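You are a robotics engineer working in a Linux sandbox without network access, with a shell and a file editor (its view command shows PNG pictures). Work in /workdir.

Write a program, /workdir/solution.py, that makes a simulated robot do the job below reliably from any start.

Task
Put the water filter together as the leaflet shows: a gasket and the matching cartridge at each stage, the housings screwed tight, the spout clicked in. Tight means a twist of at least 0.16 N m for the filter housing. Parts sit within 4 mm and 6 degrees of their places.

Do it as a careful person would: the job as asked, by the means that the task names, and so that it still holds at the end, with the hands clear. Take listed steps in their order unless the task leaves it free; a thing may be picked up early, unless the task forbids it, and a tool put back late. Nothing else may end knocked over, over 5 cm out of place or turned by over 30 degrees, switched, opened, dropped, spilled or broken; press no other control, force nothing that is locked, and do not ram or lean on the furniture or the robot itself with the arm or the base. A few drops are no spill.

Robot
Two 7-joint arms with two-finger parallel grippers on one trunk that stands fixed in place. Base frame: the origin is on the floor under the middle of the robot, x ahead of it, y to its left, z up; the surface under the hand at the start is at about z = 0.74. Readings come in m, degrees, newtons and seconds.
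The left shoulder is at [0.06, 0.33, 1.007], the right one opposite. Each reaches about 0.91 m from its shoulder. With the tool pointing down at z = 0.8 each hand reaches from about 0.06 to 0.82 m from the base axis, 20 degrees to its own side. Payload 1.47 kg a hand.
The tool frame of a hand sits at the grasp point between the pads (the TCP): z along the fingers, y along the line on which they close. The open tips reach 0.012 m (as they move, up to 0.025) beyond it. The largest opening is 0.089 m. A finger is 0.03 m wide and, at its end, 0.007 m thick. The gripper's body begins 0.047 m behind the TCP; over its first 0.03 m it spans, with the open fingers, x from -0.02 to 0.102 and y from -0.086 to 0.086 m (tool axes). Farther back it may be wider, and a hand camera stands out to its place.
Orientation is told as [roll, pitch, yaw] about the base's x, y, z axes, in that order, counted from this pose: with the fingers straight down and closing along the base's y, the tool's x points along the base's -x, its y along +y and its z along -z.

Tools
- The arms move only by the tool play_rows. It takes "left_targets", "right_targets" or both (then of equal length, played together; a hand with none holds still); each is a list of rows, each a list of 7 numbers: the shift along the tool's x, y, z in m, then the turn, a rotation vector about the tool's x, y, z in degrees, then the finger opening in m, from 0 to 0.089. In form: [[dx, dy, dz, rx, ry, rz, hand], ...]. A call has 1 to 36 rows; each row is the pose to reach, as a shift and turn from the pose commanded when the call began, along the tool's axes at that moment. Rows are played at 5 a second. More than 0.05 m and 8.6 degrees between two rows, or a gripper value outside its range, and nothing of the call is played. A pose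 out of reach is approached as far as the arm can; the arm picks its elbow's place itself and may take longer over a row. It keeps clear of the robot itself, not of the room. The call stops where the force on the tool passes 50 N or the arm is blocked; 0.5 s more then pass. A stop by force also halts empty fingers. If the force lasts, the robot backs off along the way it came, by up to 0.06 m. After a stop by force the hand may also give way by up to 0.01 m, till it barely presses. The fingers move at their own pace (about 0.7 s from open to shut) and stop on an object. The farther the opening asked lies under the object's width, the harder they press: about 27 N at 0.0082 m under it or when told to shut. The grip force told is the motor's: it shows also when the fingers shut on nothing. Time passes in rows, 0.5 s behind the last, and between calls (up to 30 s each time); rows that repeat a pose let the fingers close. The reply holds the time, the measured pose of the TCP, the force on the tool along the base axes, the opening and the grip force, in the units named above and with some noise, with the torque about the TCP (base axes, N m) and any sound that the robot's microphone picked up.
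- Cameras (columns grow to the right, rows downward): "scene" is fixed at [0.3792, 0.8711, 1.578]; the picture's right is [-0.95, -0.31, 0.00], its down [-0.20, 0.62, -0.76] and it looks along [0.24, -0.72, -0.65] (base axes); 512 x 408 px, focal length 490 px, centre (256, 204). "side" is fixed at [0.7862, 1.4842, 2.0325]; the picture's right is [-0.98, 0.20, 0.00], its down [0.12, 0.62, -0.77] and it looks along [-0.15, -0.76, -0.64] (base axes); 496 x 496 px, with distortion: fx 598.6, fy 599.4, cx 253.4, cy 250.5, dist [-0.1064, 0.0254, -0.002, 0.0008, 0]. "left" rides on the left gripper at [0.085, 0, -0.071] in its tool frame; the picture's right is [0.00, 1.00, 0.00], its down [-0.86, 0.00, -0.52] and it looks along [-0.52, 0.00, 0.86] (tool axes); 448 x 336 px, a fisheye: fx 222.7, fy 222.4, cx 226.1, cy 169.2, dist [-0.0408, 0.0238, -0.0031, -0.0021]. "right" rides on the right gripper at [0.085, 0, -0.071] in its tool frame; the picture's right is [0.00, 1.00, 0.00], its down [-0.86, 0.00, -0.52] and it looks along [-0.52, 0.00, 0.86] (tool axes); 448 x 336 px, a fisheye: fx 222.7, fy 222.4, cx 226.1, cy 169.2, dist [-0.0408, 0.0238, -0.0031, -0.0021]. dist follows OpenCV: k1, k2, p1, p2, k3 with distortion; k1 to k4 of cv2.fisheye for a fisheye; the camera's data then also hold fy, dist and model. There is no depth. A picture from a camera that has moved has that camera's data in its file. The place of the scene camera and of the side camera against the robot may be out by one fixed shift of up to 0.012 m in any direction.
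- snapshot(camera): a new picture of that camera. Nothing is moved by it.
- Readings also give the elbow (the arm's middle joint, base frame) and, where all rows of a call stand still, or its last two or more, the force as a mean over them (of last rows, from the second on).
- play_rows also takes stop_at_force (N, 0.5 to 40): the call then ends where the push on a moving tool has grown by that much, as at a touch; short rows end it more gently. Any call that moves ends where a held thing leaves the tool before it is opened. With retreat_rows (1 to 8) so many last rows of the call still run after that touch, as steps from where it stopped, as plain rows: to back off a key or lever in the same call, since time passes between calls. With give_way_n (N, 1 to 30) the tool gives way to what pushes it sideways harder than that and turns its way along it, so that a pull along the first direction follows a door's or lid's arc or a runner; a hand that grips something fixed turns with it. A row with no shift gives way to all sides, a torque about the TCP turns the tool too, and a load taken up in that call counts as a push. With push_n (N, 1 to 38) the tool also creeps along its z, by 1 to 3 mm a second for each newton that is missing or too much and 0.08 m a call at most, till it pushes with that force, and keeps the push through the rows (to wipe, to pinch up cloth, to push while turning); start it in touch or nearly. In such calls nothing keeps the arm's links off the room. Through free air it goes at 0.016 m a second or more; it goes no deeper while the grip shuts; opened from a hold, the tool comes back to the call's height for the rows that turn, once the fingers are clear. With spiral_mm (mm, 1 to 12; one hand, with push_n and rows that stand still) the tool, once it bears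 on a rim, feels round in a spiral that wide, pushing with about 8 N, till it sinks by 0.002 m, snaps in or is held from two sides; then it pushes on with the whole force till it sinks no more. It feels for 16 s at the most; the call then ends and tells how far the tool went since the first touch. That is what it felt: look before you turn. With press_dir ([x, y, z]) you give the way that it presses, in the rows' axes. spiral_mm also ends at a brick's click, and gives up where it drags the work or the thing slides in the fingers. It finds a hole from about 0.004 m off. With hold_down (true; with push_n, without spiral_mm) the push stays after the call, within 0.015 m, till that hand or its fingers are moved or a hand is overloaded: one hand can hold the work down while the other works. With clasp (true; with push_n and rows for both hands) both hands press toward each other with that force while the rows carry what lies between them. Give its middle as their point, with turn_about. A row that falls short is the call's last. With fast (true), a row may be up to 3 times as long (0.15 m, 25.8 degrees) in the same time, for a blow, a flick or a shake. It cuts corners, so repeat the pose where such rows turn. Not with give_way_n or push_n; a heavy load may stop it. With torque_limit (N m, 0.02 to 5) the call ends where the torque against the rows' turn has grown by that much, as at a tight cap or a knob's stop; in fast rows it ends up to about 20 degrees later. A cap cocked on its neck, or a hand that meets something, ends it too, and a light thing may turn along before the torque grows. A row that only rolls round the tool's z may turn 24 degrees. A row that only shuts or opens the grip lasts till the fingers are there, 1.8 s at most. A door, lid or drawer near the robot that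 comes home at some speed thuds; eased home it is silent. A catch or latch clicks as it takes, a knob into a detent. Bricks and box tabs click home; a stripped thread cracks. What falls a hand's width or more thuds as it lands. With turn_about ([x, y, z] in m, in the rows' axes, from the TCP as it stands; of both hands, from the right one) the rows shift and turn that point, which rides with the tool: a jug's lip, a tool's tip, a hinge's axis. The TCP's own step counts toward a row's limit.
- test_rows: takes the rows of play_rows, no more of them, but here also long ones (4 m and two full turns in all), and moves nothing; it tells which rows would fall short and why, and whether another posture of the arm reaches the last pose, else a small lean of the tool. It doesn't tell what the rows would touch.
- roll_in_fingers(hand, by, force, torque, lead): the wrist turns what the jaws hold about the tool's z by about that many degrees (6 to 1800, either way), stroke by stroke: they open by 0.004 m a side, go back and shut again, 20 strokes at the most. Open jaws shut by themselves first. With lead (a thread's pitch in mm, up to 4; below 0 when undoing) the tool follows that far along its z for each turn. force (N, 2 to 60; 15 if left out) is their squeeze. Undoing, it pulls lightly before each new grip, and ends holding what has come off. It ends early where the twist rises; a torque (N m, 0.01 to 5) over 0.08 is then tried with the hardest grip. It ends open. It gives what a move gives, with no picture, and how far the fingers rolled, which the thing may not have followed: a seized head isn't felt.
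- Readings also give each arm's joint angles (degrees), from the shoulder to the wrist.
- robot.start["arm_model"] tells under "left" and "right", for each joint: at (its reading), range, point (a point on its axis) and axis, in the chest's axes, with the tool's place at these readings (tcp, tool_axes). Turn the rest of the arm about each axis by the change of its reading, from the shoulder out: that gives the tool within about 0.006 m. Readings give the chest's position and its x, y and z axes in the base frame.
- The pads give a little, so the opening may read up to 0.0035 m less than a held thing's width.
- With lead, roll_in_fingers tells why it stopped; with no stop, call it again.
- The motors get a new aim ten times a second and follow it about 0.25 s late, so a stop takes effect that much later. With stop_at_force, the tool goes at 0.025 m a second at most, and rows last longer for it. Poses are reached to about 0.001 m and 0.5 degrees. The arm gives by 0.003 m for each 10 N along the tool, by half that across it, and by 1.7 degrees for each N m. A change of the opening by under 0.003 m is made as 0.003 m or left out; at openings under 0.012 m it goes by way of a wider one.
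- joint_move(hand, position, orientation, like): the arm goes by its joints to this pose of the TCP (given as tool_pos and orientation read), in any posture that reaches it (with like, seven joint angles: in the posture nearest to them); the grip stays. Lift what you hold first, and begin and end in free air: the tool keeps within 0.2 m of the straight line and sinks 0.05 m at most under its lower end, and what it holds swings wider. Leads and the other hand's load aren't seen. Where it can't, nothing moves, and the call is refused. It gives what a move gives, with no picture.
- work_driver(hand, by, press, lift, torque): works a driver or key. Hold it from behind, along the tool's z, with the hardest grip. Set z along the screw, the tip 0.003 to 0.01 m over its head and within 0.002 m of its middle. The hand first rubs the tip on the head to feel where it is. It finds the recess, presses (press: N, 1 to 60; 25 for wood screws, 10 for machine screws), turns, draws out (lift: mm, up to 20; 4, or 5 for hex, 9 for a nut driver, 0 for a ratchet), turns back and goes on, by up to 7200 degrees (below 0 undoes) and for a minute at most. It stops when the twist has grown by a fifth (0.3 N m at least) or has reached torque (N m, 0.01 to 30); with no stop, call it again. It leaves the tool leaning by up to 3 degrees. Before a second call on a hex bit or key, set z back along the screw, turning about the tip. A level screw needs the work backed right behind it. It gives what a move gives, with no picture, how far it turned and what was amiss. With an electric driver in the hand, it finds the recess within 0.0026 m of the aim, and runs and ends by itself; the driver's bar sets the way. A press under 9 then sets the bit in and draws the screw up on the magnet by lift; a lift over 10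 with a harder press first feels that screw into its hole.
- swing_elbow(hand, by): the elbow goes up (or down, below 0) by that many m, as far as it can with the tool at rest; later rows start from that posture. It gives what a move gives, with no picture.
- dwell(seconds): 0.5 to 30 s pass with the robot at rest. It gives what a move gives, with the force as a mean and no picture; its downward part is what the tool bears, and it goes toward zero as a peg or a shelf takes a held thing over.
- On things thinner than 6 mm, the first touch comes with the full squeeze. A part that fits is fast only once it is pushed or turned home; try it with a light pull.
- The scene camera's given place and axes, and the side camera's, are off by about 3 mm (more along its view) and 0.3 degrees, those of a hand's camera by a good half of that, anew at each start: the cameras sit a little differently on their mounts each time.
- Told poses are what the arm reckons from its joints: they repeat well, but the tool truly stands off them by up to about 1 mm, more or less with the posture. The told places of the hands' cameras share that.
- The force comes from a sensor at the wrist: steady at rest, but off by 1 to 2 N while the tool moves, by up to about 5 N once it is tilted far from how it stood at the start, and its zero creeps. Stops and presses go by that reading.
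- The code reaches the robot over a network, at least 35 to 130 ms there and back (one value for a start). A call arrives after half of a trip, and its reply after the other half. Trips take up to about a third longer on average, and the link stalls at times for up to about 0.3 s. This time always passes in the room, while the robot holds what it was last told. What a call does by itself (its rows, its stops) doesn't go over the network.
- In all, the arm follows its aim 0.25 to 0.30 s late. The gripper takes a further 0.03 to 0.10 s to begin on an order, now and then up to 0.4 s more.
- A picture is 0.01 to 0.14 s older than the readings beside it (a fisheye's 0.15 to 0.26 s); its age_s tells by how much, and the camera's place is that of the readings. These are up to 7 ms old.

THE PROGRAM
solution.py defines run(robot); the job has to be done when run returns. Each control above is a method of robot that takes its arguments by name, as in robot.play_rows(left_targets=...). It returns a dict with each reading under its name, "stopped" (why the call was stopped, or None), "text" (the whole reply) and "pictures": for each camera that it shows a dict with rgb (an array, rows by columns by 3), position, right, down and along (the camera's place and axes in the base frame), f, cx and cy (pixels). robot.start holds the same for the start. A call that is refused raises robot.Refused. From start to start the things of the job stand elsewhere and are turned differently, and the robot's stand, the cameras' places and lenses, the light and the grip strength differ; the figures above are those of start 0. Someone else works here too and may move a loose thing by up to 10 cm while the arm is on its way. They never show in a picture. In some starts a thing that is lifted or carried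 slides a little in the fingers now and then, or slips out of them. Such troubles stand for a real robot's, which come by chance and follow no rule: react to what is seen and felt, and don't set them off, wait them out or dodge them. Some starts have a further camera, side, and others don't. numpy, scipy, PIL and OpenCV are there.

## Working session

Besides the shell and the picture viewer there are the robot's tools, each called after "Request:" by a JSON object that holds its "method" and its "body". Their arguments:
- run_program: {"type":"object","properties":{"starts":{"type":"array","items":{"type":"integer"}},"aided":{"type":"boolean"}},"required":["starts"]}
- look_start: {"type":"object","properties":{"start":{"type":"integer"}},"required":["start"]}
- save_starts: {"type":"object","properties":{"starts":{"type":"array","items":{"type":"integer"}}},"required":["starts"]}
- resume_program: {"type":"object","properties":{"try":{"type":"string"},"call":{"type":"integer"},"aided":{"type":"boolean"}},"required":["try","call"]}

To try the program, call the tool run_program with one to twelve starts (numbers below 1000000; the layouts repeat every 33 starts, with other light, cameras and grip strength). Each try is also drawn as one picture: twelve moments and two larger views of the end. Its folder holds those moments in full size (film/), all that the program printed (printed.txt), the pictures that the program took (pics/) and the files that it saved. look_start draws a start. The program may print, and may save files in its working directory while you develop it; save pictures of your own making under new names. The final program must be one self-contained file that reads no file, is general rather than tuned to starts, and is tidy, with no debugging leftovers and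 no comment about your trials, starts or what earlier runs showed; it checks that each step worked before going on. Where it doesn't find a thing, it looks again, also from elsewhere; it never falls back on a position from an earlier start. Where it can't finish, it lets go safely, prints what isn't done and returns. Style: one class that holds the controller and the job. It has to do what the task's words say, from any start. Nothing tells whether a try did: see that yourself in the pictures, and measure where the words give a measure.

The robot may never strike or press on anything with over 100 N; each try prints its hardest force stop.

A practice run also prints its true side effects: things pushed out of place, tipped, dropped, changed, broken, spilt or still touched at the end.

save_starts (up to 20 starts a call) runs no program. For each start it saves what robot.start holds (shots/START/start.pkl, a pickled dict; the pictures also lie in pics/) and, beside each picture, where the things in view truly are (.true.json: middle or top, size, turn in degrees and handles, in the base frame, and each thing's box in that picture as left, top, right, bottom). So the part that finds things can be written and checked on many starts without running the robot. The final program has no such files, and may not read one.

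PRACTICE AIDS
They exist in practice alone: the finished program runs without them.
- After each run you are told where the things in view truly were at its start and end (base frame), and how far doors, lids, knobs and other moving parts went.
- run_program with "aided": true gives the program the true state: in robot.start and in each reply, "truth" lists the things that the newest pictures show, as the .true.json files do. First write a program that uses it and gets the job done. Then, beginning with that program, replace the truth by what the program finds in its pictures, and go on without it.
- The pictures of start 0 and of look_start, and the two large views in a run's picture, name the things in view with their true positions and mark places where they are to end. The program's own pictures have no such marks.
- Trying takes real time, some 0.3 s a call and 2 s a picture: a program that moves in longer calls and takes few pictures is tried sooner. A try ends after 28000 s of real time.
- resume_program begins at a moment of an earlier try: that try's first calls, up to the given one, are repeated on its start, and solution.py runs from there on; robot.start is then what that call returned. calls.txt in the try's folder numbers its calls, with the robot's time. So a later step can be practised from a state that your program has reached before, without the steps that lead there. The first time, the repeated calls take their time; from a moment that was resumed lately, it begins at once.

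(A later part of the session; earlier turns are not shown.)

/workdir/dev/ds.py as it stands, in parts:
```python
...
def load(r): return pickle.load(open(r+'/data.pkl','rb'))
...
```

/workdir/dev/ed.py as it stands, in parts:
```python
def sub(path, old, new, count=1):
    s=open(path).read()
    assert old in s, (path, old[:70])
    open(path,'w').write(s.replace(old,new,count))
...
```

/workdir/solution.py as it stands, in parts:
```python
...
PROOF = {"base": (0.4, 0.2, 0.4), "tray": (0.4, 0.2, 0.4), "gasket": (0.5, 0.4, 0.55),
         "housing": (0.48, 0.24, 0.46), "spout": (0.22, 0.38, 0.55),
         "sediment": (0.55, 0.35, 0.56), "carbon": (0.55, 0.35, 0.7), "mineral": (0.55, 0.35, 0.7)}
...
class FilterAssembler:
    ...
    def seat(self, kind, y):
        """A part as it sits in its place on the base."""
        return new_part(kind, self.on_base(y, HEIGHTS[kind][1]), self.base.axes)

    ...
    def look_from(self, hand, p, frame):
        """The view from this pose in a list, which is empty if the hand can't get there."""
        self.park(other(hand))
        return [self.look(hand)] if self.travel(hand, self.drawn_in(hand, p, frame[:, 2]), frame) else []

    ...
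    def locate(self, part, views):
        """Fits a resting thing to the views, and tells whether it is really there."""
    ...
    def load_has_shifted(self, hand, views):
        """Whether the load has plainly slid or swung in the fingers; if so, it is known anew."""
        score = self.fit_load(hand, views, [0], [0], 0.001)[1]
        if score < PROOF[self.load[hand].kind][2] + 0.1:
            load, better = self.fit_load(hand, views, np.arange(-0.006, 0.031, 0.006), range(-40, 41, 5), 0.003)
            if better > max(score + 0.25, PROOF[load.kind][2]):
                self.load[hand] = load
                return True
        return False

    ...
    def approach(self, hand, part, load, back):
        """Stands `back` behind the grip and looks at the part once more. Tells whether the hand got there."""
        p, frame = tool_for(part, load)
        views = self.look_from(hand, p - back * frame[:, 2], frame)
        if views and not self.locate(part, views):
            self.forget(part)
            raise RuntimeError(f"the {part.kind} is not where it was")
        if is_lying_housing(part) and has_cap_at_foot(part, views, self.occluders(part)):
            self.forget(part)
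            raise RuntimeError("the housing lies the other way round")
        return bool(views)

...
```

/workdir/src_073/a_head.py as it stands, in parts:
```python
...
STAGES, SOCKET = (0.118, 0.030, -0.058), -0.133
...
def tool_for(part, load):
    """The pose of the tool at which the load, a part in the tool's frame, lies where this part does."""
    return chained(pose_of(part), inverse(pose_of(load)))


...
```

```bash
cd /workdir; sed -n '/fit_spout/,$p' runs/075_start373/log.txt | grep -vE "NO [34] |tray|gasket|sediment|carbon|mineral|housing" | cut -c1-170 | head -n 40; echo =====; sed -n '/fit_spout/,$p' runs/075_start390/log.txt | grep -vE "NO [34] |tray|gasket|sediment|carbon|mineral|housing" | cut -c1-170 | sed -n '25,75p'; diff -r src_073 src
```

```text
83/57 fit_spout() cpu 13
     v19 spout OK 1 ev 0.99 0.70 0.54 sc 0.97 [673.2 -284.8 838.3] tilt 1.7
     v20 spout OK 1 ev 0.99 0.59 0.48 sc 0.82 [673.7 -285.5 838.3] tilt 1.6
   99/72 grip right spout lean 1 twist 168 gap 0.0088 25.9 miss [-0.6 0.1 0.2] Fz 0.1
   HOLD at [-12.0 0.0 172.0] closing [-0. -1.  0.] fingers [ 0.  0. -1.]
   DROP [648.7 -164.7 815.5]
!! Trouble: dropped.
     v23 base OK 1 ev 0.97 0.97 0.97 sc 1.46 [643.8 -13.5 740.0] tilt 0.0
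     v23 spout NO 2 ev 0.94 0.23 -0.06 sc 0.20 [645.6 -146.5 864.7] tilt 1.4
   124/86 scan (0, (15, 55, 95), 0.34, 0.7) {}
   138/96 scan (-0.35, (15, 55, 95), 0.34, 0.7) {}
     v29 spout OK 3 ev 0.99 0.30 0.68 sc 0.64 [579.6 -244.2 763.4] tilt 102.2
     v30 spout OK 1 ev 0.88 0.51 0.38 sc 0.70 [578.2 -246.7 763.4] tilt 102.2
     v31 spout OK 1 ev 0.82 0.38 0.40 sc 0.58 [579.1 -246.7 763.4] tilt 102.2
   176/118 grip right spout lean 42 twist 214 gap 0.0092 26.2 miss [0.2 0.8 0.0] Fz 2.8
   HOLD at [0.0 10.8 108.2] closing [ 1. -0.  0.] fingers [-0.  -0.9 -0.5]
   178/119 SET DOWN
   186/122 travel ok right [633.4 -146.5 923.2] [ 0.9  0.  -0.5] tw 345 lag 0.5 cannot 1 J[67, 27, -41, 134, 30, -30, -175]
     v32 base OK 1 ev 0.57 0.93 0.93 sc 1.40 [643.9 -11.5 740.0] tilt 0.0
       fit_load v34 1 1 score 0.43 tilt 2.3
       fit_load v34 7 17 score 0.61 tilt 19.0
       fit_load v34 5 5 score 0.44 tilt 2.7
     in hand change True [0.0 0.0 0.0] [0. 0. 0.]
   217/141 lower to [781.0] got [644.1 -143.3 780.6] F [-0.5, -0.6, 2.8] gap 0.0088 26.0 lean 60 twist 345
   219/142 lower to [769.0] got [644.6 -143.6 772.7] F [-0.5, -0.7, 3.9] gap 0.0088 25.6 lean 60 twist 345
   226/147 SWING from right J[125, 28, -103, 143, 11, -10, -157] [581.6 -144.7 1039.6] [ 0.9  0.  -0.5]
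   229/148 joint_move ['heard: thud']
   229/148 STRAIGHTEN right J[89, 32, -61, 145, 18, -32, -154] J[-2, -33, -10, 134, -6, 78, -143]
   232/150 play_rows ['heard: thud']
     v35 spout NO 1 ev 0.94 0.45 0.11 sc 0.51 [643.1 -142.0 866.2] tilt 1.1
!! Trouble: the spout is not where it was.
     v38 base OK 1 ev 0.97 0.97 0.97 sc 1.46 [643.8 -13.0 740.0] tilt 0.0
     v38 spout NO 2 ev 0.94 0.26 -0.04 sc 0.24 [644.0 -146.5 865.6] tilt 1.0
   244/159 scan (0, (0, 35, 75, 120), 0.3, 0.63) {}
   261/173 scan (-0.35, (0, 35, 75, 120), 0.3, 0.63) {}
   275/179 SWING from right J[-102, 59, 127, 127, -47, 89, -141] [438.8 -353.6 1040.0] [ 0.1  0.  -1. ]
   278/180 STRAIGHTEN right J[-76, 53, 98, 108, -56, 79, -146] J[-2, -33, -10, 134, -6, 78, -143]
     v46 spout OK 4 ev 0.99 0.28 0.38 sc 0.47 [531.9 -564.1 754.7] tilt 99.7
!! Trouble: there is no way to take the spout.
     v49 base OK 1 ev 0.97 0.97 0.97 sc 1.46 [643.6 -13.1 740.0] tilt 0.0
=====
     in hand change True [0.9 -1.1 6.2] [ 0.2 -1.6 -0.5]
   210/140 lower to [781.0] got [645.6 -144.2 788.5] F [0.4, 0.2, 0.4] gap 0.0087 27.8 lean 67 twist 358
       fit_load v35 1 1 score 0.69 tilt 1.1
       fit_load v35 5 5 score 0.70 tilt 1.2
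     in hand change True [0.6 0.4 -2.6] [-0.1  1.5  0. ]
   223/149 lower to [781.0] got [644.7 -145.2 780.9] F [-0.2, -0.2, 0.0] gap 0.0087 28.2 lean 68 twist 358
   225/150 lower to [769.0] got [646.9 -144.7 774.2] F [-0.1, -0.3, 0.3] gap 0.0087 28.2 lean 68 twist 358
       fit_load v37 1 1 score 0.62 tilt 0.3
       fit_load v37 7 17 score 0.71 tilt 4.6
       fit_load v37 5 5 score 0.69 tilt 4.8
     in hand change True [2.7 0.3 -6.7] [-0.   4.9  0. ]
   244/161 SWING from right J[130, 13, -118, 152, -13, -35, -158] [567.8 -167.6 1040.0] [ 0.9  0.2 -0.4]
   248/162 STRAIGHTEN right J[52, 26, -36, 151, -2, -61, -162] J[-2, -33, -11, 134, -6, 78, -143]
     v38 spout OK 1 ev 0.94 0.52 0.16 sc 0.60 [647.0 -144.1 867.3] tilt 4.6
     v39 spout OK 1 ev 0.94 0.46 0.29 sc 0.60 [647.3 -144.8 867.4] tilt 4.2
   262/175 grip right spout lean 4 twist 270 gap 0.0092 28.5 miss [0.3 -0.1 -0.7] Fz 0.2
   HOLD at [-12.0 0.0 172.0] closing [-0. -1.  0.] fingers [ 0.  0. -1.]
   DROP [646.6 -169.2 815.5]
!! Trouble: dropped.
     v42 base OK 1 ev 0.97 0.97 0.97 sc 1.46 [644.5 -11.4 740.0] tilt 0.0
     v42 spout NO 2 ev 0.98 0.23 0.06 sc 0.26 [644.3 -145.0 874.2] tilt 0.5
   289/189 scan (0, (0, 35, 75, 120), 0.3, 0.63) {}
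     v46 spout OK 4 ev 0.99 0.32 0.44 sc 0.54 [556.7 -154.8 768.5] tilt 103.0
     v47 spout NO 1 ev 0.87 0.35 0.25 sc 0.48 [555.9 -155.8 768.5] tilt 103.0
!! Trouble: the spout is not where it was.
     v50 base OK 1 ev 0.97 0.97 0.97 sc 1.46 [644.4 -13.5 740.0] tilt 0.0
     v50 spout NO 2 ev 0.98 0.32 0.05 sc 0.35 [645.2 -146.6 874.1] tilt 1.1
   332/215 scan (0, (15, 55, 95), 0.34, 0.7) {}
   335/217 SWING from right J[124, 45, -127, 128, 45, 74, 130] [459.1 -210.5 1040.2] [ 0.2  0.1 -1. ]
   339/218 STRAIGHTEN right J[84, 34, -87, 100, 44, 68, 138] J[-26, -33, 7, 134, 4, 78, 145]
   354/229 scan (-0.35, (15, 55, 95), 0.34, 0.7) {}
   367/238 scan (0.35, (15, 55, 95), 0.34, 0.7) {}
   391/251 scan (0, (0, 35, 75, 120), 0.3, 0.63) {}
     v63 spout OK 4 ev 0.99 0.33 0.43 sc 0.54 [556.4 -155.8 769.2] tilt 102.9
     v64 spout NO 1 ev 0.99 0.30 0.39 sc 0.49 [553.6 -155.6 769.2] tilt 102.9
!! Trouble: the spout is not where it was.
     v67 base OK 1 ev 0.97 0.97 0.97 sc 1.46 [643.5 -13.3 740.0] tilt 0.0
     v67 spout NO 2 ev 0.94 0.26 -0.04 sc 0.24 [644.5 -147.4 864.6] tilt 1.5
   435/277 scan (0, (0, 35, 75, 120), 0.3, 0.63) {}
     v71 spout OK 4 ev 0.99 0.31 0.43 sc 0.53 [556.6 -155.5 768.5] tilt 102.0
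     v72 spout NO 1 ev 0.81 0.30 0.32 sc 0.46 [557.0 -157.5 768.5] tilt 102.0
!! Trouble: the spout is not where it was.
   466/298 SWING from right J[164, 47, -129, 146, 8, 35, 34] [429.0 -126.0 1040.1] [ 0.7 -0.1 -0.7]
   471/299 STRAIGHTEN right J[155, 41, -112, 156, 9, 16, 43] J[-16, -32, 0, 134, 0, 78, 47]
     v75 base OK 1 ev 0.97 0.97 0.97 sc 1.46 [642.1 -14.9 740.0] tilt 0.0
     v75 spout NO 2 ev 0.95 0.28 -0.06 sc 0.25 [640.4 -148.6 869.5] tilt 0.3
   487/308 scan (0, (15, 55, 95), 0.34, 0.7) {}
     v78 spout OK 3 ev 0.94 0.22 0.65 sc 0.54 [570.0 -126.9 768.7] tilt 100.8
     v78 spout OK 3 ev 0.87 0.26 0.43 sc 0.48 [558.3 -155.5 766.4] tilt 98.3
   501/318 scan (-0.35, (15, 55, 95), 0.34, 0.7) {}
   515/327 scan (0.35, (15, 55, 95), 0.34, 0.7) {}
diff -r src_073/b_vision.py src/b_vision.py
345a346,349
> def is_held_by_side(load):
>     return angle_between(load.axes[:, 2], -UP) > 35
> 
> 
diff -r src_073/d_seeing.py src/d_seeing.py
215c215
<         if load.kind == "spout" or angle_between(load.axes[:, 2], -UP) > 35:
---
>         if load.kind == "spout" or is_held_by_side(load):
diff -r src_073/e_handling.py src/e_handling.py
239c239,242
<         """Puts the load on a free spot of the table as it hangs, with its top towards the robot if it lies."""
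---
>         """Puts the load on a free spot of the table as it hangs, with its top towards the robot if it lies.
> 
>         The spout can't stand, and is put down with the hand right over it.
>         """
241c244,246
<         if lean_of(self.held(hand)) > 45:
---
>         if load.kind == "spout":
>             frame = turn_between(frame[:, 2], -UP) @ frame
>         if angle_between(frame @ load.axes[:, 2], UP) > 45:
diff -r src_073/f_job.py src/f_job.py
115c115
<         """Touches the socket's rim with the spout, then tries places round its middle till the stem goes in.
---
>         """Tries places round the socket's middle till the spout's stem goes in.
117c117,118
<         A spout that misses the middle may have swung in the fingers, and so may go down beside the socket.
---
>         Held from above, the spout first touches the rim to tell how low it hangs. Held by its side, it swings in
>         the fingers at each touch and is looked at anew.
119,124c120,129
<         closing = unit(at_height(self.aim[hand][1][:, 1], 0))
<         across, over = np.cross(UP, closing), self.on_base(SOCKET, SOCKET_TOP + 0.006)
<         self.settle(hand, *self.upright_at(hand, at_height(over + 0.008 * closing, HEIGHTS["spout"][0])))
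<         self.touch(hand, SOCKET_TOP)
<         for i, j in ((0, 0), (-1, 0), (1, 0), (0, 1), (0, -1), (-2, 0), (2, 0)):
<             self.shift(hand, (over[2] - self.held(hand).foot[2]) * UP)
---
>         closing, by_side = unit(at_height(self.aim[hand][1][:, 1], 0)), is_held_by_side(self.load[hand])
>         across, over = np.cross(UP, closing), self.on_base(SOCKET, SOCKET_TOP + 0.008)
>         if not by_side:
>             self.settle(hand, *self.upright_at(hand, at_height(over + 0.008 * closing, HEIGHTS["spout"][0])))
>             self.touch(hand, SOCKET_TOP)
>         places = [(0, 0)] * (1 + by_side) + [(-1, 0), (1, 0), (0, 1), (0, -1), (-2, 0), (2, 0)]
>         for misses, (i, j) in enumerate(places):
>             self.shift(hand, (over[2] - self.held(hand).foot[2]) * UP, rest=1)
>             if misses and by_side:
>                 self.inspect_load(hand)
128c133
<                 if i or j:
---
>                 if misses:
```

```bash
cd /workdir; sed -n 1,187p src/d_seeing.py; grep -n "^PROOF" -A4 src/a_head.py; sed -n 1,70p dev/dbg3.py | grep -n -i "states\|resume" ; ls dev | tr '\n' ' '
```

```text
    # ------------------------------------------------------------------ seeing

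    def look(self, hand):
        picture = self.command("snapshot", camera=hand)["pictures"][hand]
        view = new_view(picture, self.pose(hand), self.gap(hand))
        remount(view, self.mounting[hand])
        return view

    def look_from(self, hand, p, frame):
        """The view from this pose in a list, which is empty if the hand can't get there."""
        self.park(other(hand))
        return [self.look(hand)] if self.travel(hand, self.drawn_in(hand, p, frame[:, 2]), frame) else []

    def look_at(self, hand, target, yaw, distance, steepness):
        """Looks at the target from `steepness` above the level, clear of the fingers."""
        frame = tool_frame(yaw, max(0.0, 70 - steepness))
        eye = target + distance * (np.sin(np.radians(steepness)) * UP - np.cos(np.radians(steepness)) * heading(yaw))
        return self.look_from(hand, eye - frame @ CAMERA_PLACE, frame)

    def occluders(self, part):
        return self.things(part) + [self.held(hand) for hand in HANDS if self.load[hand]]

    def borne_out(self, part, views, others, searching=False):
        """Whether the views prove the part. More is asked in a search than in a look at where it should be."""
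        if not views:
            return False
        if not searching:
            return score_of(part, views, others) > PROOF[part.kind][2]
        (share, edges, contrast), (least_edges, least_contrast, _) = evidence(part, views, others), PROOF[part.kind]
        is_unmistakable = part.kind == "housing" and edges > 0.66
        return share > 0.15 and (is_unmistakable or edges > least_edges and contrast > least_contrast)

    def known(self, kind):
        return [thing for thing in self.loose if thing.kind == kind]

    def forget(self, part):
        self.loose = [thing for thing in self.loose if thing is not part]

    def tray_under(self, p):
        return next((tray for tray in self.known("tray") if distance_to(tray, at_height(p, TABLE)) < 0.001), None)

    def floor_under(self, points):
        """The height of the table, or of the base or tray on it, under each point."""
        return TABLE + np.max([high * (plan < 0) for thing in (self.base, *self.known("tray"))
                               for plan, _, high in prisms_of(thing, *local_coordinates(thing, points))], 0)

    def rest(self, part):
        """Lets a ring, or a round part that seems about upright, come to rest on what is under it."""
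        tray, level = self.tray_under(part.foot), lean_of(part) < 6
        square = tray.axes if tray else np.eye(3)
        if level:
            part.foot, part.axes = at_height(middle(part), part.foot[2]), square
        rim = part.foot + 0.9 * SIZE[part.kind][0] * heading(np.arange(0, 360, 5.0)) @ part.axes.T
        floor = self.floor_under(rim)
        if part.kind == "gasket":
            part.axes = turn_between(UP, part.axes[:, 2]) @ square
            part.foot[2] += max((rise for rise in floor - rim[:, 2] if abs(rise) < 0.005), default=0.0)
        elif level:
            part.foot[2] = min((floor.min(), RIB_TOP if tray else BOSS_TOP), key=lambda z: abs(z - part.foot[2]))

    def locate(self, part, views):
        """Fits a resting thing to the views, and tells whether it is really there."""
        others, in_holder = self.occluders(part), part.kind == "spout" and lean_of(part) < 25
        if part.kind in ("base", "tray"):
            refine(part, views, (0.004, 0.004, 0, 0, 0, 2), (6, 3, 2, 2), others)
        elif in_holder and lean_of(part) < 6:
            refine(part, views, (0.002, 0.002, 0.0005, 1, 1, 3), (3, 2, 2), others)
        else:
            if len(views) > 1:
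                if part.kind == "gasket":
                    rings = [part] + [new_part("gasket", part.foot, turn(way, 13)) for way in heading(ALL_ROUND[::4])]
                    part.foot, part.axes = pose_of(best_fit(rings, views, (0.005, 0.005, 0.004, 6, 6, 1), others))
                for _ in range(1 + (lean_of(part) > 45)):
                    refine(part, views, (0.005, 0.005, 0.003, 4, 4, 6), others=others)
                self.rest(part)
            refine(part, views, (0.003, 0.003, 0.0002, 0, 0, 3 * (lean_of(part) > 45)), others=others)
        return self.borne_out(part, views, others, searching=len(views) > 1 and not in_holder)

    def crowds(self, part):
        """Whether the thing would lie where another one is, on the table's edge or in the leaflet."""
        if part.kind == "tray":
            return any(distance_to(thing, part.foot) < 0.05 for thing in (self.base, *self.known("tray")))
        spheres, centre, brink = part_spheres(part), middle(part), TABLE_FRONT + 0.027 - 0.022 * abs(part.axes[0, 2])
        if not brink < centre[0] < LEAFLET_FOOT - 0.014 or spheres[:, 0].max() > LEAFLET_FOOT + 0.004:
            return True
        return any(np.linalg.norm(middle(thing) - centre) < 0.02
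                   or (distance_to(thing, spheres[:, :3]) - spheres[:, 3]).min() < -0.004
                   for thing in self.things() if thing.kind != "tray")

    def rests_well(self, part):
        """Whether a cartridge or housing is neither sunk in nor in the air; one that lies needs two supports."""
        spheres = part_spheres(part)
        gaps = self.room(spheres[:, :3]) - spheres[:, 3]
        halves = np.array_split(gaps, 2 if lean_of(part) > 45 else 1)
        return gaps.min() > -0.012 and all(half.min() < 0.008 for half in halves)

    def is_plausible(self, part):
        return not self.crowds(part) and (part.kind not in CYLINDERS or self.rests_well(part))

    def candidates(self, kind, scans):
        """Where a thing of this kind may be, each with the views that show the place."""
        if kind == "spout":
            for tray, (views, low, high) in product(self.known("tray"), scans):
                if (low < tray.foot[:2]).all() and (tray.foot[:2] < high).all():
                    yield best_fit(spouts_in_holder(tray), views, (0.002, 0.002, 0.004, 3, 3, 8), self.things()), views
        found = [(score, part, views) for views, low, high in scans for score, part in guesses(kind, views, low, high)]
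        tried = []
        for _, part, views in sorted(found, key=lambda entry: -entry[0])[:300]:
            is_new = all(np.linalg.norm(middle(part) - p) > 0.008 for p in tried)
            if is_new and len(tried) < 12 and self.is_plausible(part):
                tried.append(middle(part))
                yield part, views

    def sort_ends(self, housing, views):
        """A lying housing as it really lies. Its white ends look much alike, so one may be taken for the other."""
        length = SIZE["housing"][1]
        in_line = [new_part("housing", along(housing, way * (length - 0.016)), housing.axes) for way in (1, -1)]
        in_line = [part for part in in_line if self.locate(part, views) and self.is_plausible(part)]
        housing = best_fit([housing, *in_line], views, np.zeros(6), self.things())
        if has_cap_at_foot(housing, views, self.things()):
            housing = new_part("housing", along(housing, length), housing.axes * [1, -1, -1])
            self.locate(housing, views)
        return housing

    def take_stock(self, scans):
        """Checks the known things against the scans, and looks in them for the missing ones."""
        for thing, (views, low, high) in product(list(self.loose), scans):
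            if (low < thing.foot[:2]).all() and (thing.foot[:2] < high).all() and not self.locate(thing, views):
                self.forget(thing)
        for kind in COUNT:
            for part, views in self.candidates(kind, scans) if self.missing(kind) else ():
                if self.locate(part, views) and self.is_plausible(part):
                    self.loose.append(self.sort_ends(part, views) if is_lying_housing(part) else part)
                if not self.missing(kind):
                    break

    def missing(self, kind):
        accounted_for = self.loose + self.fitted + [load for load in self.load.values() if load]
        return COUNT[kind] - sum(thing.kind == kind for thing in accounted_for)

    def scan(self, offset, yaws, distance, ahead):
        """Views of one part of the table from several sides, and the corners of that part."""
        y = self.table_middle + offset
        hand = "left" if y > 0 else "right"
        centre = np.array([ahead if offset else ahead - 0.08, y, 0.77])
        views = [view for yaw in yaws for view in self.look_at(hand, centre, side_of(hand) * yaw, distance, 62)]
        if len(views) < 2:
            raise RuntimeError("the table can't be looked over")
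        return views, np.array([TABLE_FRONT + 0.005, y - 0.2]), np.array([LEAFLET_FOOT + 0.02, y + 0.2])

    def search(self, kind, near):
        """Looks over the table, first round `near`, till all things of this kind are found.

        Each search begins from other sides than the one before.
        """
        offsets = sorted((-0.35, 0, 0.35), key=lambda offset: abs(self.table_middle + offset - near[1]))
        self.viewpoints = self.viewpoints[::-1]
        for viewpoints, offset in product(self.viewpoints[::-1], offsets):
            if self.missing(kind):
                self.take_stock([self.scan(offset, *viewpoints)])
        if not self.known(kind):
            raise RuntimeError(f"no {kind} is to be found")

    def find_base(self, hand):
        side = side_of(hand)
        for y, yaw in ((0.1, 0), (0.2, -20), (0.0, 20)):
            views = self.look_from(hand, np.array([0.48, side * y, 1.03]), tool_frame(side * yaw, 12))
            bases = [new_part("base", *pose_of(self.base))] if self.base else []
            bases += [base for _, base in guesses("base", views, (0.5, -0.25), (0.8, 0.25))[:5]] if views else []
            others = self.occluders(self.base)
            for base in bases:
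                refine(base, views, (0.01, 0.01, 0, 0, 0, 3), (8, 5, 3, 2), others)
            bases = [base for base in bases if self.borne_out(base, views, others, searching=True)]
            if bases:
                self.base = max(bases, key=lambda base: score_of(base, views, others))
                return views
        raise RuntimeError("the filter's base is not to be found")

    def check_base(self, hand):
        """Fits the base anew to what this hand sees of it, which also takes out most of the arm's own error."""
        views = [self.look(hand)]
        if evidence(self.base, views, self.occluders(self.base))[0] > 0.2 and not self.locate(self.base, views):
            self.find_base(hand)
            raise RuntimeError("the base is not where it was")
        return views

11:        super().__init__(robot); s.views=[]; s.tag=''; s.truth=[]; s.ncall=0; s.tv=0; s.states={}; s.nc=0
55:        s.states[s.ncall]=pickle.dumps({k:v for k,v in vars(s).items() if k not in('robot','views','states','readings','truth','steps')})
_j.py _resume.py al.py all.pkl cam.py colstat.py common.py dbg.py dbg2.py dbg3.py ds.py e1.py ed.py exp1.py exp10.py exp11.py exp12.py exp2.py exp3.py exp4.py exp5.py exp6.py exp7.py exp8.py exp9.py final.py fk.py g1.py g2.py hs.pkl hs2.pkl hs3.npy hs4.pkl hs5.npy lg.sh lib0.py lint.py m2.py m3.py m4.py m5.py m6.py m6.sh mk.sh mk2.sh mkds.py mock.py mont.py pm.py probe.py pv.py q1.py q10.py q11.py q12.py q13.py q14.py q15.py q16.py q17.py q18.pkl q18.py q19.py q2.py q20.py q21.py q22.py q22_042.pkl q22_043.pkl q22_044.pkl q22b.py q23.py q24.py q25.py q26.py q27.py q28.py q29.py q3.py q30.py q31.py q32.py q33.py q34.py q35.py q36.py q37.py q38.py q4.py q40.py q41.py q42.py q43.py q44.py q45.py q5.py q6.py q7.py q8.py q9.pkl q9.py rs.py s1.py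 s2.py s3.py s4.py survey.py sv.pkl sv.py t1.py t2.py t3.py t4.py t5.py t6.py t7.py t8.py up.py vw.py x1.py x2.py x3.py x4.py x5.py x6.py x61.py x63.py x7.py x70.py x71.py x74.py x8.py z1.py 
```

```bash
cd /workdir; for f in runs/0[67]*_start*/log.txt; do sed -n '/fit_spout/,$p' $f | awk -v f=$f '/fit_load v[0-9]+ 1 1/{s=$6} /fit_load v[0-9]+ 7 17/{b=$6; t=$8; getline; printf "%s base %s wide %s tilt %s then %s %s\n", f, s, b, t, $6, $8}'; done | cut -c6- | awk '{d=$5-$3; if (d>0.08 && d<0.27) print}'; echo; for r in 059 060 070 071; do echo $r $(grep -l "spout slipped" runs/${r}_*/printed.txt | wc -l) $(ls -d runs/${r}_* | wc -l); done; grep -l "spout slipped" runs/0[4-6]*/printed.txt runs/07[01]*/printed.txt | wc -l; ls -d runs/0[4-6]* runs/07[01]* | wc -l
```

```text
060_start362/log.txt base 0.58 wide 0.82 tilt 2.6 then 0.76 2.7
060_start363/log.txt base 0.56 wide 0.83 tilt 5.6 then 0.84 5.8
070_start374/log.txt base 0.63 wide 0.74 tilt 0.0 then 0.75 0.1
070_start378/log.txt base 0.57 wide 0.82 tilt 3.1 then 0.82 3.2
072_start381/log.txt base 0.46 wide 0.68 tilt 10.3 then 0.58 2.6
072_start391/log.txt base 0.39 wide 0.64 tilt 10.4 then 0.56 9.0
072_start392/log.txt base 0.63 wide 0.82 tilt 3.9 then 0.82 4.0
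073_start371/log.txt base 0.55 wide 0.78 tilt 9.4 then 0.71 8.7
073_start373/log.txt base 0.54 wide 0.77 tilt 10.9 then 0.71 9.4
073_start373/log.txt base 0.45 wide 0.64 tilt 13.8 then 0.62 9.6
073_start373/log.txt base 0.60 wide 0.78 tilt 9.1 then 0.77 8.9
073_start376/log.txt base 0.63 wide 0.81 tilt 2.5 then 0.80 2.2
073_start380/log.txt base 0.41 wide 0.54 tilt 21.7 then 0.44 0.8
073_start384/log.txt base 0.52 wide 0.61 tilt 3.7 then 0.62 7.0
073_start390/log.txt base 0.55 wide 0.75 tilt 8.7 then 0.73 8.2
073_start390/log.txt base 0.44 wide 0.53 tilt 5.7 then 0.84 1.3
073_start390/log.txt base 0.49 wide 0.73 tilt 10.0 then 0.69 9.7
075_start373/log.txt base 0.43 wide 0.61 tilt 19.0 then 0.44 2.7
075_start376/log.txt base 0.46 wide 0.65 tilt 11.2 then 0.45 0.9
075_start381/log.txt base 0.54 wide 0.65 tilt 3.8 then 0.63 8.1
075_start390/log.txt base 0.53 wide 0.65 tilt 6.6 then 0.65 6.6
075_start390/log.txt base 0.62 wide 0.71 tilt 4.6 then 0.69 4.8
075_start392/log.txt base 0.43 wide 0.66 tilt 19.4 then 0.52 6.2

059 0 12
060 0 12
070 0 12
071 1 12
3
141
```

```bash
cd /workdir/dev; cat > /tmp/e76.py <<'EOF'
from ed import *
sub(E,'''        """Stands `back` behind the grip and looks at the part once more. Tells whether the hand got there."""
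        p, frame = tool_for(part, load)
        views = self.look_from(hand, p - back * frame[:, 2], frame)
        if views and not self.locate(part, views):
''','''        """Stands `back` behind the grip and looks at the part once more. Tells whether the hand got there.

        A spout in its socket shows little of itself from above: the fingers will tell whether it is there.
        """
        p, frame = tool_for(part, load)
        views = self.look_from(hand, p - back * frame[:, 2], frame)
        in_socket = part.kind == "spout" and np.linalg.norm(part.foot - self.seat("spout", SOCKET).foot) < 0.012
        if views and not self.locate(part, views) and not in_socket:
''')
sub(D,'''            if better > max(score + 0.25, PROOF[load.kind][2]):''','''            if better > max(score + (0.15 if load.kind == "spout" else 0.25), PROOF[load.kind][2]):''')
EOF
PYTHONPATH=. python3 /tmp/e76.py; cd ..; grep -n "def seat" -A6 src/*.py; grep -n "^HEIGHTS" -A3 src/a_head.py; grep -n "^SOCKET\|SOCKET_TOP *=\|SOCKET_TOP," src/a_head.py; dev/mk.sh dev/final.py; python3 dev/lint.py; tail -n 12 solution.py; cp solution.py final_076.py; rm -rf src_076; cp -r src src_076
```

```text
src/c_motion.py:175:    def seat(self, kind, y):
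src/c_motion.py-176-        """A part as it sits in its place on the base."""
src/c_motion.py-177-        return new_part(kind, self.on_base(y, HEIGHTS[kind][1]), self.base.axes)
src/c_motion.py-178-
src/c_motion.py-179-    # ------------------------------------------------------------------ travelling
src/c_motion.py-180-
src/c_motion.py-181-    def leg(self, hand, start, end, step, angle_step):
58:HEIGHTS = {"gasket": (0.835, BASE_TOP), "housing": (0.906, 0.7835), "spout": (0.815, 0.7735),
59-           **dict.fromkeys(CARTRIDGES, (0.832, BOSS_TOP))}
60-TIGHT_TORQUE, THREAD_PITCH, THREAD_ANGLE = 0.25, 2, 1060
61-
31:BASE_TOP, BOSS_TOP, SPIGOT_TOP, SOCKET_TOP = 0.773, 0.787, 0.805, 0.789
1699 solution.py
unused run
no such set() unused set()
long lines 0
    def assemble(self):
        steps = self.steps()
        while steps and self.attempt(*steps[0][1:]):
            steps.pop(0)
        if not any(self.attempt(self.clear_hands, put_away) for put_away in (self.set_down, self.lay_down)):
            steps.append(("take the hands clear",))
        left_over = ", ".join(step[0] for step in steps)
        print(f"Not done: {left_over}." if steps else "The water filter is put together.")


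def run(robot):
    FilterAssembler(robot).assemble()
```

Request:
{"method": "run_program", "body": {"starts": [394,395,396,397,398,399,401,402,403,404,405,406]}}

```text
start 394: the program ran to its end; ended at 988 s after 524 calls; force stops 0; side effects: none; picture: runs/076_start394/film.png
truly, at the start (base frame, m): rubber gasket middle [0.667, 0.313, 0.755], turned -95.0 degrees; sediment cartridge middle [0.753, 0.23, 0.791], turned 170.0 degrees; rubber gasket middle [0.66, 0.226, 0.755], turned -95.0 degrees; carbon cartridge middle [0.714, 0.141, 0.791], turned 99.0 degrees; rubber gasket middle [0.653, 0.138, 0.755], turned -95.0 degrees; mineral cartridge middle [0.751, 0.307, 0.791], turned -95.0 degrees; filter housing middle [0.742, -0.344, 0.804], turned -88.0 degrees; filter housing middle [0.744, -0.432, 0.804], turned -88.0 degrees; filter housing middle [0.693, -0.514, 0.773], turned -32.0 degrees; gooseneck spout middle [0.633, -0.391, 0.837], turned -88.0 degrees
truly, at the end (base frame, m): rubber gasket middle [0.649, 0.006, 0.775], turned -92.0 degrees; sediment cartridge middle [0.648, 0.006, 0.835], turned 143.0 degrees; rubber gasket middle [0.646, -0.081, 0.775], turned -107.0 degrees; carbon cartridge middle [0.646, -0.082, 0.835], turned 73.0 degrees; rubber gasket middle [0.644, -0.17, 0.775], turned -106.0 degrees; mineral cartridge middle [0.644, -0.17, 0.835], turned -151.0 degrees; filter housing middle [0.648, 0.006, 0.838], turned -69.0 degrees; filter housing middle [0.646, -0.082, 0.838], turned -53.0 degrees; filter housing middle [0.643, -0.17, 0.838], turned 140.0 degrees; gooseneck spout middle [0.613, -0.245, 0.867], turned -91.0 degrees
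The water filter is put together.

start 395: the program ran to its end; ended at 895 s after 465 calls; force stops 0; side effects: none; picture: runs/076_start395/film.png
truly, at the start (base frame, m): rubber gasket middle [0.68, 0.355, 0.755], turned -97.0 degrees; sediment cartridge middle [0.753, 0.258, 0.791], turned -97.0 degrees; rubber gasket middle [0.67, 0.267, 0.755], turned -97.0 degrees; carbon cartridge middle [0.743, 0.17, 0.791], turned -97.0 degrees; rubber gasket middle [0.66, 0.18, 0.755], turned -97.0 degrees; mineral cartridge middle [0.763, 0.345, 0.791], turned -97.0 degrees; filter housing middle [0.746, -0.312, 0.804], turned -86.0 degrees; filter housing middle [0.695, -0.417, 0.773], turned 61.0 degrees; filter housing middle [0.757, -0.488, 0.804], turned -86.0 degrees; gooseneck spout middle [0.638, -0.363, 0.837], turned -86.0 degrees
truly, at the end (base frame, m): rubber gasket middle [0.649, 0.056, 0.775], turned -93.0 degrees; sediment cartridge middle [0.649, 0.056, 0.835], turned -122.0 degrees; rubber gasket middle [0.645, -0.031, 0.775], turned -92.0 degrees; carbon cartridge middle [0.646, -0.031, 0.835], turned -107.0 degrees; rubber gasket middle [0.643, -0.119, 0.775], turned -107.0 degrees; mineral cartridge middle [0.643, -0.119, 0.835], turned -137.0 degrees; filter housing middle [0.65, 0.057, 0.838], turned -117.0 degrees; filter housing middle [0.642, -0.119, 0.838], turned -129.0 degrees; filter housing middle [0.646, -0.031, 0.838], turned -40.0 degrees; gooseneck spout middle [0.611, -0.195, 0.867], turned -90.0 degrees
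The water filter is put together.

start 396: the program ran to its end; ended at 959 s after 517 calls; force stops 0; side effects: none; picture: runs/076_start396/film.png
truly, at the start (base frame, m): rubber gasket middle [0.667, 0.41, 0.755], turned -85.0 degrees; sediment cartridge middle [0.774, 0.302, 0.791], turned 160.0 degrees; rubber gasket middle [0.675, 0.323, 0.755], turned -85.0 degrees; carbon cartridge middle [0.767, 0.243, 0.791], turned -85.0 degrees; rubber gasket middle [0.683, 0.235, 0.755], turned -85.0 degrees; mineral cartridge middle [0.756, 0.438, 0.791], turned -18.0 degrees; filter housing middle [0.746, -0.276, 0.804], turned -84.0 degrees; filter housing middle [0.754, -0.364, 0.804], turned -84.0 degrees; filter housing middle [0.689, -0.474, 0.804], turned -34.0 degrees; gooseneck spout middle [0.64, -0.331, 0.837], turned -84.0 degrees; filter base middle [0.645, -0.012, 0.772], turned -90.0 degrees
truly, at the end (base frame, m): rubber gasket middle [0.647, 0.107, 0.775], turned -91.0 degrees; sediment cartridge middle [0.648, 0.107, 0.835], turned 119.0 degrees; rubber gasket middle [0.645, 0.019, 0.775], turned -92.0 degrees; carbon cartridge middle [0.645, 0.019, 0.835], turned -106.0 degrees; rubber gasket middle [0.641, -0.069, 0.775], turned -106.0 degrees; mineral cartridge middle [0.642, -0.07, 0.835], turned -77.0 degrees; filter housing middle [0.647, 0.107, 0.838], turned -86.0 degrees; filter housing middle [0.645, 0.019, 0.838], turned -72.0 degrees; filter housing middle [0.642, -0.069, 0.838], turned 48.0 degrees; gooseneck spout middle [0.611, -0.145, 0.867], turned -91.0 degrees
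truly, parts that move: tall freezer door turns from 0 (shut) to 112 (open) degrees: 0 at the start, 0 to 0 on the way, 0 at the end
Trouble: the sediment slipped out of the fingers.
The water filter is put together.

start 397: the program ran to its end; ended at 891 s after 473 calls; force stops 0; side effects: none; picture: runs/076_start397/film.png
truly, at the start (base frame, m): rubber gasket middle [0.66, 0.45, 0.755], turned -88.0 degrees; sediment cartridge middle [0.759, 0.333, 0.791], turned -121.0 degrees; rubber gasket middle [0.663, 0.362, 0.755], turned -88.0 degrees; carbon cartridge middle [0.731, 0.268, 0.791], turned 43.0 degrees; rubber gasket middle [0.666, 0.274, 0.755], turned -88.0 degrees; mineral cartridge middle [0.75, 0.397, 0.791], turned 179.0 degrees; filter housing middle [0.714, -0.244, 0.773], turned 3.0 degrees; filter housing middle [0.743, -0.346, 0.804], turned -83.0 degrees; filter housing middle [0.767, -0.431, 0.804], turned -106.0 degrees; gooseneck spout middle [0.629, -0.316, 0.837], turned -83.0 degrees
truly, at the end (base frame, m): rubber gasket middle [0.642, 0.106, 0.775], turned -120.0 degrees; sediment cartridge middle [0.642, 0.106, 0.835], turned -138.0 degrees; rubber gasket middle [0.641, 0.018, 0.775], turned -90.0 degrees; carbon cartridge middle [0.642, 0.017, 0.835], turned 27.0 degrees; rubber gasket middle [0.641, -0.07, 0.775], turned -105.0 degrees; mineral cartridge middle [0.642, -0.07, 0.835], turned 180.0 degrees; filter housing middle [0.642, -0.07, 0.838], turned 135.0 degrees; filter housing middle [0.642, 0.106, 0.838], turned -95.0 degrees; filter housing middle [0.642, 0.018, 0.838], turned -45.0 degrees; gooseneck spout middle [0.613, -0.146, 0.867], turned -89.0 degrees
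The water filter is put together.

start 398: the program ran to its end; ended at 955 s after 591 calls; force stops 0; side effects: none; picture: runs/076_start398/film.png
truly, at the start (base frame, m): rubber gasket middle [0.664, 0.493, 0.755], turned -90.0 degrees; sediment cartridge middle [0.73, 0.384, 0.791], turned 170.0 degrees; rubber gasket middle [0.665, 0.405, 0.755], turned -90.0 degrees; carbon cartridge middle [0.756, 0.309, 0.791], turned 96.0 degrees; rubber gasket middle [0.665, 0.317, 0.755], turned -90.0 degrees; mineral cartridge middle [0.748, 0.493, 0.791], turned -90.0 degrees; filter housing middle [0.735, -0.14, 0.804], turned -100.0 degrees; filter housing middle [0.758, -0.235, 0.773], turned -96.0 degrees; filter housing middle [0.74, -0.331, 0.804], turned -86.0 degrees; gooseneck spout middle [0.621, -0.206, 0.837], turned -86.0 degrees
truly, at the end (base frame, m): rubber gasket middle [0.647, 0.207, 0.775], turned -136.0 degrees; sediment cartridge middle [0.646, 0.207, 0.835], turned 154.0 degrees; rubber gasket middle [0.645, 0.119, 0.775], turned -121.0 degrees; carbon cartridge middle [0.644, 0.119, 0.835], turned 81.0 degrees; rubber gasket middle [0.644, 0.031, 0.775], turned -90.0 degrees; mineral cartridge middle [0.644, 0.032, 0.835], turned -135.0 degrees; filter housing middle [0.646, 0.207, 0.838], turned -37.0 degrees; filter housing middle [0.713, -0.201, 0.773], turned 21.0 degrees; filter housing middle [0.645, 0.119, 0.838], turned -38.0 degrees; gooseneck spout middle [0.621, -0.206, 0.837], turned -86.0 degrees; parts tray middle [0.707, 0.405, 0.746], turned -90.0 degrees
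Trouble: the housing is not where it was.
Trouble: there is no way to take the housing.
Trouble: there is no way to take the housing.
Trouble: there is no way to take the housing.
Trouble: there is no way to take the housing.
Trouble: there is no way to take the housing.
Trouble: there is no way to take the housing.
Trouble: there is no way to take the housing.
Trouble: there is no way to take the housing.
Trouble: there is no way to take the housing.
Not done: put on the right housing, tighten the right housing, click the spout in.

start 399: the program ran to its end; ended at 920 s after 498 calls; force stops 0; side effects: none; picture: runs/076_start399/film.png
truly, at the start (base frame, m): rubber gasket middle [0.645, 0.51, 0.755], turned -86.0 degrees; sediment cartridge middle [0.736, 0.429, 0.791], turned -86.0 degrees; rubber gasket middle [0.652, 0.423, 0.755], turned -86.0 degrees; carbon cartridge middle [0.718, 0.367, 0.791], turned -11.0 degrees; rubber gasket middle [0.658, 0.335, 0.755], turned -86.0 degrees; mineral cartridge middle [0.731, 0.538, 0.791], turned -92.0 degrees; filter housing middle [0.763, -0.199, 0.804], turned -96.0 degrees; filter housing middle [0.753, -0.286, 0.804], turned -96.0 degrees; filter housing middle [0.675, -0.325, 0.773], turned -100.0 degrees; gooseneck spout middle [0.648, -0.231, 0.837], turned -96.0 degrees; filter base middle [0.645, 0.088, 0.772], turned -90.0 degrees; parts tray middle [0.694, 0.426, 0.746], turned -86.0 degrees; parts tray middle [0.723, -0.283, 0.759], turned -96.0 degrees
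truly, at the end (base frame, m): rubber gasket middle [0.646, 0.206, 0.775], turned -136.0 degrees; sediment cartridge middle [0.646, 0.205, 0.835], turned -106.0 degrees; rubber gasket middle [0.644, 0.117, 0.775], turned -136.0 degrees; carbon cartridge middle [0.644, 0.118, 0.835], turned -32.0 degrees; rubber gasket middle [0.643, 0.03, 0.775], turned -121.0 degrees; mineral cartridge middle [0.643, 0.03, 0.835], turned -143.0 degrees; filter housing middle [0.646, 0.206, 0.838], turned -38.0 degrees; filter housing middle [0.644, 0.118, 0.838], turned -55.0 degrees; filter housing middle [0.642, 0.03, 0.838], turned -144.0 degrees; gooseneck spout middle [0.613, -0.046, 0.867], turned -90.0 degrees; parts tray middle [0.694, 0.426, 0.746], turned -86.0 degrees
The water filter is put together.

start 401: the program ran to its end; ended at 921 s after 477 calls; force stops 0; side effects: none; picture: runs/076_start401/film.png
truly, at the start (base frame, m): rubber gasket middle [0.663, 0.404, 0.755], turned -90.0 degrees; sediment cartridge middle [0.736, 0.312, 0.791], turned -135.0 degrees; rubber gasket middle [0.663, 0.316, 0.755], turned -90.0 degrees; carbon cartridge middle [0.725, 0.206, 0.791], turned -81.0 degrees; rubber gasket middle [0.663, 0.228, 0.755], turned -90.0 degrees; mineral cartridge middle [0.752, 0.38, 0.791], turned 39.0 degrees; filter housing middle [0.795, -0.295, 0.804], turned -37.0 degrees; filter housing middle [0.757, -0.376, 0.804], turned -107.0 degrees; filter housing middle [0.708, -0.434, 0.773], turned -15.0 degrees; gooseneck spout middle [0.655, -0.296, 0.837], turned -107.0 degrees; filter base middle [0.645, -0.012, 0.772], turned -90.0 degrees; parts tray middle [0.718, -0.362, 0.759], turned -107.0 degrees
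truly, at the end (base frame, m): rubber gasket middle [0.645, 0.106, 0.775], turned -136.0 degrees; sediment cartridge middle [0.643, 0.106, 0.835], turned -150.0 degrees; rubber gasket middle [0.643, 0.017, 0.775], turned -151.0 degrees; carbon cartridge middle [0.643, 0.017, 0.835], turned -98.0 degrees; rubber gasket middle [0.642, -0.071, 0.775], turned -16.0 degrees; mineral cartridge middle [0.642, -0.071, 0.835], turned -7.0 degrees; filter housing middle [0.644, 0.106, 0.838], turned 3.0 degrees; filter housing middle [0.643, 0.018, 0.838], turned -69.0 degrees; filter housing middle [0.642, -0.07, 0.838], turned 144.0 degrees; gooseneck spout middle [0.613, -0.147, 0.867], turned -89.0 degrees
The water filter is put together.

start 402: the program ran to its end; ended at 868 s after 447 calls; force stops 0; side effects: none; picture: runs/076_start402/film.png
truly, at the start (base frame, m): rubber gasket middle [0.688, 0.406, 0.755], turned -92.0 degrees; sediment cartridge middle [0.769, 0.316, 0.791], turned -92.0 degrees; rubber gasket middle [0.685, 0.318, 0.755], turned -92.0 degrees; carbon cartridge middle [0.766, 0.228, 0.791], turned -92.0 degrees; rubber gasket middle [0.682, 0.23, 0.755], turned -92.0 degrees; mineral cartridge middle [0.772, 0.404, 0.791], turned -92.0 degrees; filter housing middle [0.76, -0.264, 0.804], turned -96.0 degrees; filter housing middle [0.769, -0.361, 0.804], turned -74.0 degrees; filter housing middle [0.743, -0.44, 0.804], turned -96.0 degrees; gooseneck spout middle [0.646, -0.298, 0.837], turned -95.0 degrees
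truly, at the end (base frame, m): rubber gasket middle [0.648, 0.107, 0.775], turned -93.0 degrees; sediment cartridge middle [0.649, 0.106, 0.835], turned -123.0 degrees; rubber gasket middle [0.645, 0.019, 0.775], turned -93.0 degrees; carbon cartridge middle [0.644, 0.019, 0.835], turned -108.0 degrees; rubber gasket middle [0.641, -0.069, 0.775], turned -108.0 degrees; mineral cartridge middle [0.64, -0.069, 0.835], turned -138.0 degrees; filter housing middle [0.648, 0.106, 0.838], turned -85.0 degrees; filter housing middle [0.644, 0.018, 0.838], turned -49.0 degrees; filter housing middle [0.64, -0.069, 0.838], turned -55.0 degrees; gooseneck spout middle [0.608, -0.145, 0.867], turned -91.0 degrees
The water filter is put together.

start 403: the program ran to its end; ended at 869 s after 454 calls; force stops 0; side effects: none; picture: runs/076_start403/film.png
truly, at the start (base frame, m): rubber gasket middle [0.665, 0.413, 0.755], turned -94.0 degrees; sediment cartridge middle [0.743, 0.319, 0.791], turned -94.0 degrees; rubber gasket middle [0.659, 0.325, 0.755], turned -94.0 degrees; carbon cartridge middle [0.76, 0.254, 0.791], turned 135.0 degrees; rubber gasket middle [0.653, 0.238, 0.755], turned -94.0 degrees; mineral cartridge middle [0.73, 0.395, 0.791], turned -126.0 degrees; filter housing middle [0.754, -0.256, 0.804], turned -67.0 degrees; filter housing middle [0.75, -0.355, 0.804], turned -79.0 degrees; filter housing middle [0.789, -0.451, 0.804], turned 117.0 degrees; gooseneck spout middle [0.634, -0.332, 0.837], turned -79.0 degrees
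truly, at the end (base frame, m): rubber gasket middle [0.648, 0.107, 0.775], turned -137.0 degrees; sediment cartridge middle [0.648, 0.106, 0.835], turned -102.0 degrees; rubber gasket middle [0.644, 0.02, 0.775], turned -94.0 degrees; carbon cartridge middle [0.645, 0.018, 0.835], turned 108.0 degrees; rubber gasket middle [0.642, -0.069, 0.775], turned -108.0 degrees; mineral cartridge middle [0.641, -0.069, 0.835], turned 56.0 degrees; filter housing middle [0.648, 0.107, 0.838], turned -44.0 degrees; filter housing middle [0.645, 0.019, 0.838], turned -52.0 degrees; filter housing middle [0.641, -0.069, 0.838], turned 173.0 degrees; gooseneck spout middle [0.61, -0.144, 0.867], turned -91.0 degrees
The water filter is put together.

start 404: the program ran to its end; ended at 921 s after 471 calls; force stops 0; side effects: none; picture: runs/076_start404/film.png
truly, at the start (base frame, m): rubber gasket middle [0.692, 0.515, 0.755], turned -99.0 degrees; sediment cartridge middle [0.755, 0.39, 0.791], turned -148.0 degrees; rubber gasket middle [0.678, 0.429, 0.755], turned -99.0 degrees; carbon cartridge middle [0.746, 0.328, 0.791], turned -99.0 degrees; rubber gasket middle [0.663, 0.342, 0.755], turned -99.0 degrees; mineral cartridge middle [0.775, 0.502, 0.791], turned -99.0 degrees; filter housing middle [0.75, -0.16, 0.804], turned -94.0 degrees; filter housing middle [0.744, -0.248, 0.804], turned -94.0 degrees; filter housing middle [0.737, -0.336, 0.804], turned -94.0 degrees; gooseneck spout middle [0.637, -0.196, 0.837], turned -94.0 degrees
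truly, at the end (base frame, m): rubber gasket middle [0.647, 0.207, 0.775], turned -136.0 degrees; sediment cartridge middle [0.647, 0.206, 0.835], turned -170.0 degrees; rubber gasket middle [0.645, 0.119, 0.775], turned -137.0 degrees; carbon cartridge middle [0.645, 0.118, 0.835], turned -121.0 degrees; rubber gasket middle [0.643, 0.031, 0.775], turned -151.0 degrees; mineral cartridge middle [0.643, 0.03, 0.835], turned -151.0 degrees; filter housing middle [0.647, 0.207, 0.838], turned -41.0 degrees; filter housing middle [0.645, 0.119, 0.838], turned -98.0 degrees; filter housing middle [0.643, 0.031, 0.838], turned -38.0 degrees; gooseneck spout middle [0.612, -0.045, 0.867], turned -90.0 degrees
The water filter is put together.

start 405: the program ran to its end; ended at 958 s after 486 calls; force stops 0; side effects: none; picture: runs/076_start405/film.png
truly, at the start (base frame, m): rubber gasket middle [0.688, 0.461, 0.755], turned -92.0 degrees; sediment cartridge middle [0.769, 0.371, 0.791], turned -92.0 degrees; rubber gasket middle [0.685, 0.373, 0.755], turned -92.0 degrees; carbon cartridge middle [0.764, 0.307, 0.791], turned -67.0 degrees; rubber gasket middle [0.683, 0.285, 0.755], turned -92.0 degrees; mineral cartridge middle [0.772, 0.459, 0.791], turned -92.0 degrees; filter housing middle [0.735, -0.203, 0.804], turned -90.0 degrees; filter housing middle [0.714, -0.29, 0.773], turned -170.0 degrees; filter housing middle [0.735, -0.379, 0.804], turned -90.0 degrees; gooseneck spout middle [0.625, -0.247, 0.837], turned -90.0 degrees
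truly, at the end (base frame, m): rubber gasket middle [0.643, 0.156, 0.775], turned -135.0 degrees; sediment cartridge middle [0.643, 0.156, 0.835], turned -106.0 degrees; rubber gasket middle [0.643, 0.068, 0.775], turned -91.0 degrees; carbon cartridge middle [0.643, 0.068, 0.835], turned -95.0 degrees; rubber gasket middle [0.642, -0.021, 0.775], turned -91.0 degrees; mineral cartridge middle [0.642, -0.02, 0.835], turned -136.0 degrees; filter housing middle [0.644, 0.156, 0.838], turned -54.0 degrees; filter housing middle [0.642, -0.02, 0.838], turned -143.0 degrees; filter housing middle [0.643, 0.068, 0.838], turned -23.0 degrees; gooseneck spout middle [0.613, -0.096, 0.867], turned -90.0 degrees
The water filter is put together.

start 406: the program ran to its end; ended at 839 s after 439 calls; force stops 0; side effects: none; picture: runs/076_start406/film.png
truly, at the start (base frame, m): rubber gasket middle [0.668, 0.416, 0.755], turned -94.0 degrees; sediment cartridge middle [0.732, 0.337, 0.791], turned 84.0 degrees; rubber gasket middle [0.663, 0.328, 0.755], turned -94.0 degrees; carbon cartridge middle [0.741, 0.235, 0.791], turned -94.0 degrees; rubber gasket middle [0.657, 0.24, 0.755], turned -94.0 degrees; mineral cartridge middle [0.752, 0.41, 0.791], turned -94.0 degrees; filter housing middle [0.759, -0.252, 0.804], turned -97.0 degrees; filter housing middle [0.757, -0.349, 0.804], turned 82.0 degrees; filter housing middle [0.739, -0.427, 0.804], turned -97.0 degrees; gooseneck spout middle [0.645, -0.282, 0.837], turned -97.0 degrees; filter base middle [0.645, -0.012, 0.772], turned -90.0 degrees; parts tray middle [0.719, -0.336, 0.759], turned -97.0 degrees
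truly, at the end (base frame, m): rubber gasket middle [0.648, 0.107, 0.775], turned -137.0 degrees; sediment cartridge middle [0.647, 0.107, 0.835], turned 56.0 degrees; rubber gasket middle [0.645, 0.019, 0.775], turned -92.0 degrees; carbon cartridge middle [0.645, 0.019, 0.835], turned -121.0 degrees; rubber gasket middle [0.643, -0.069, 0.775], turned -107.0 degrees; mineral cartridge middle [0.643, -0.069, 0.835], turned -136.0 degrees; filter housing middle [0.647, 0.107, 0.838], turned -69.0 degrees; filter housing middle [0.645, 0.019, 0.838], turned 95.0 degrees; filter housing middle [0.642, -0.069, 0.838], turned -55.0 degrees; gooseneck spout middle [0.612, -0.145, 0.867], turned -90.0 degrees
The water filter is put together.
```

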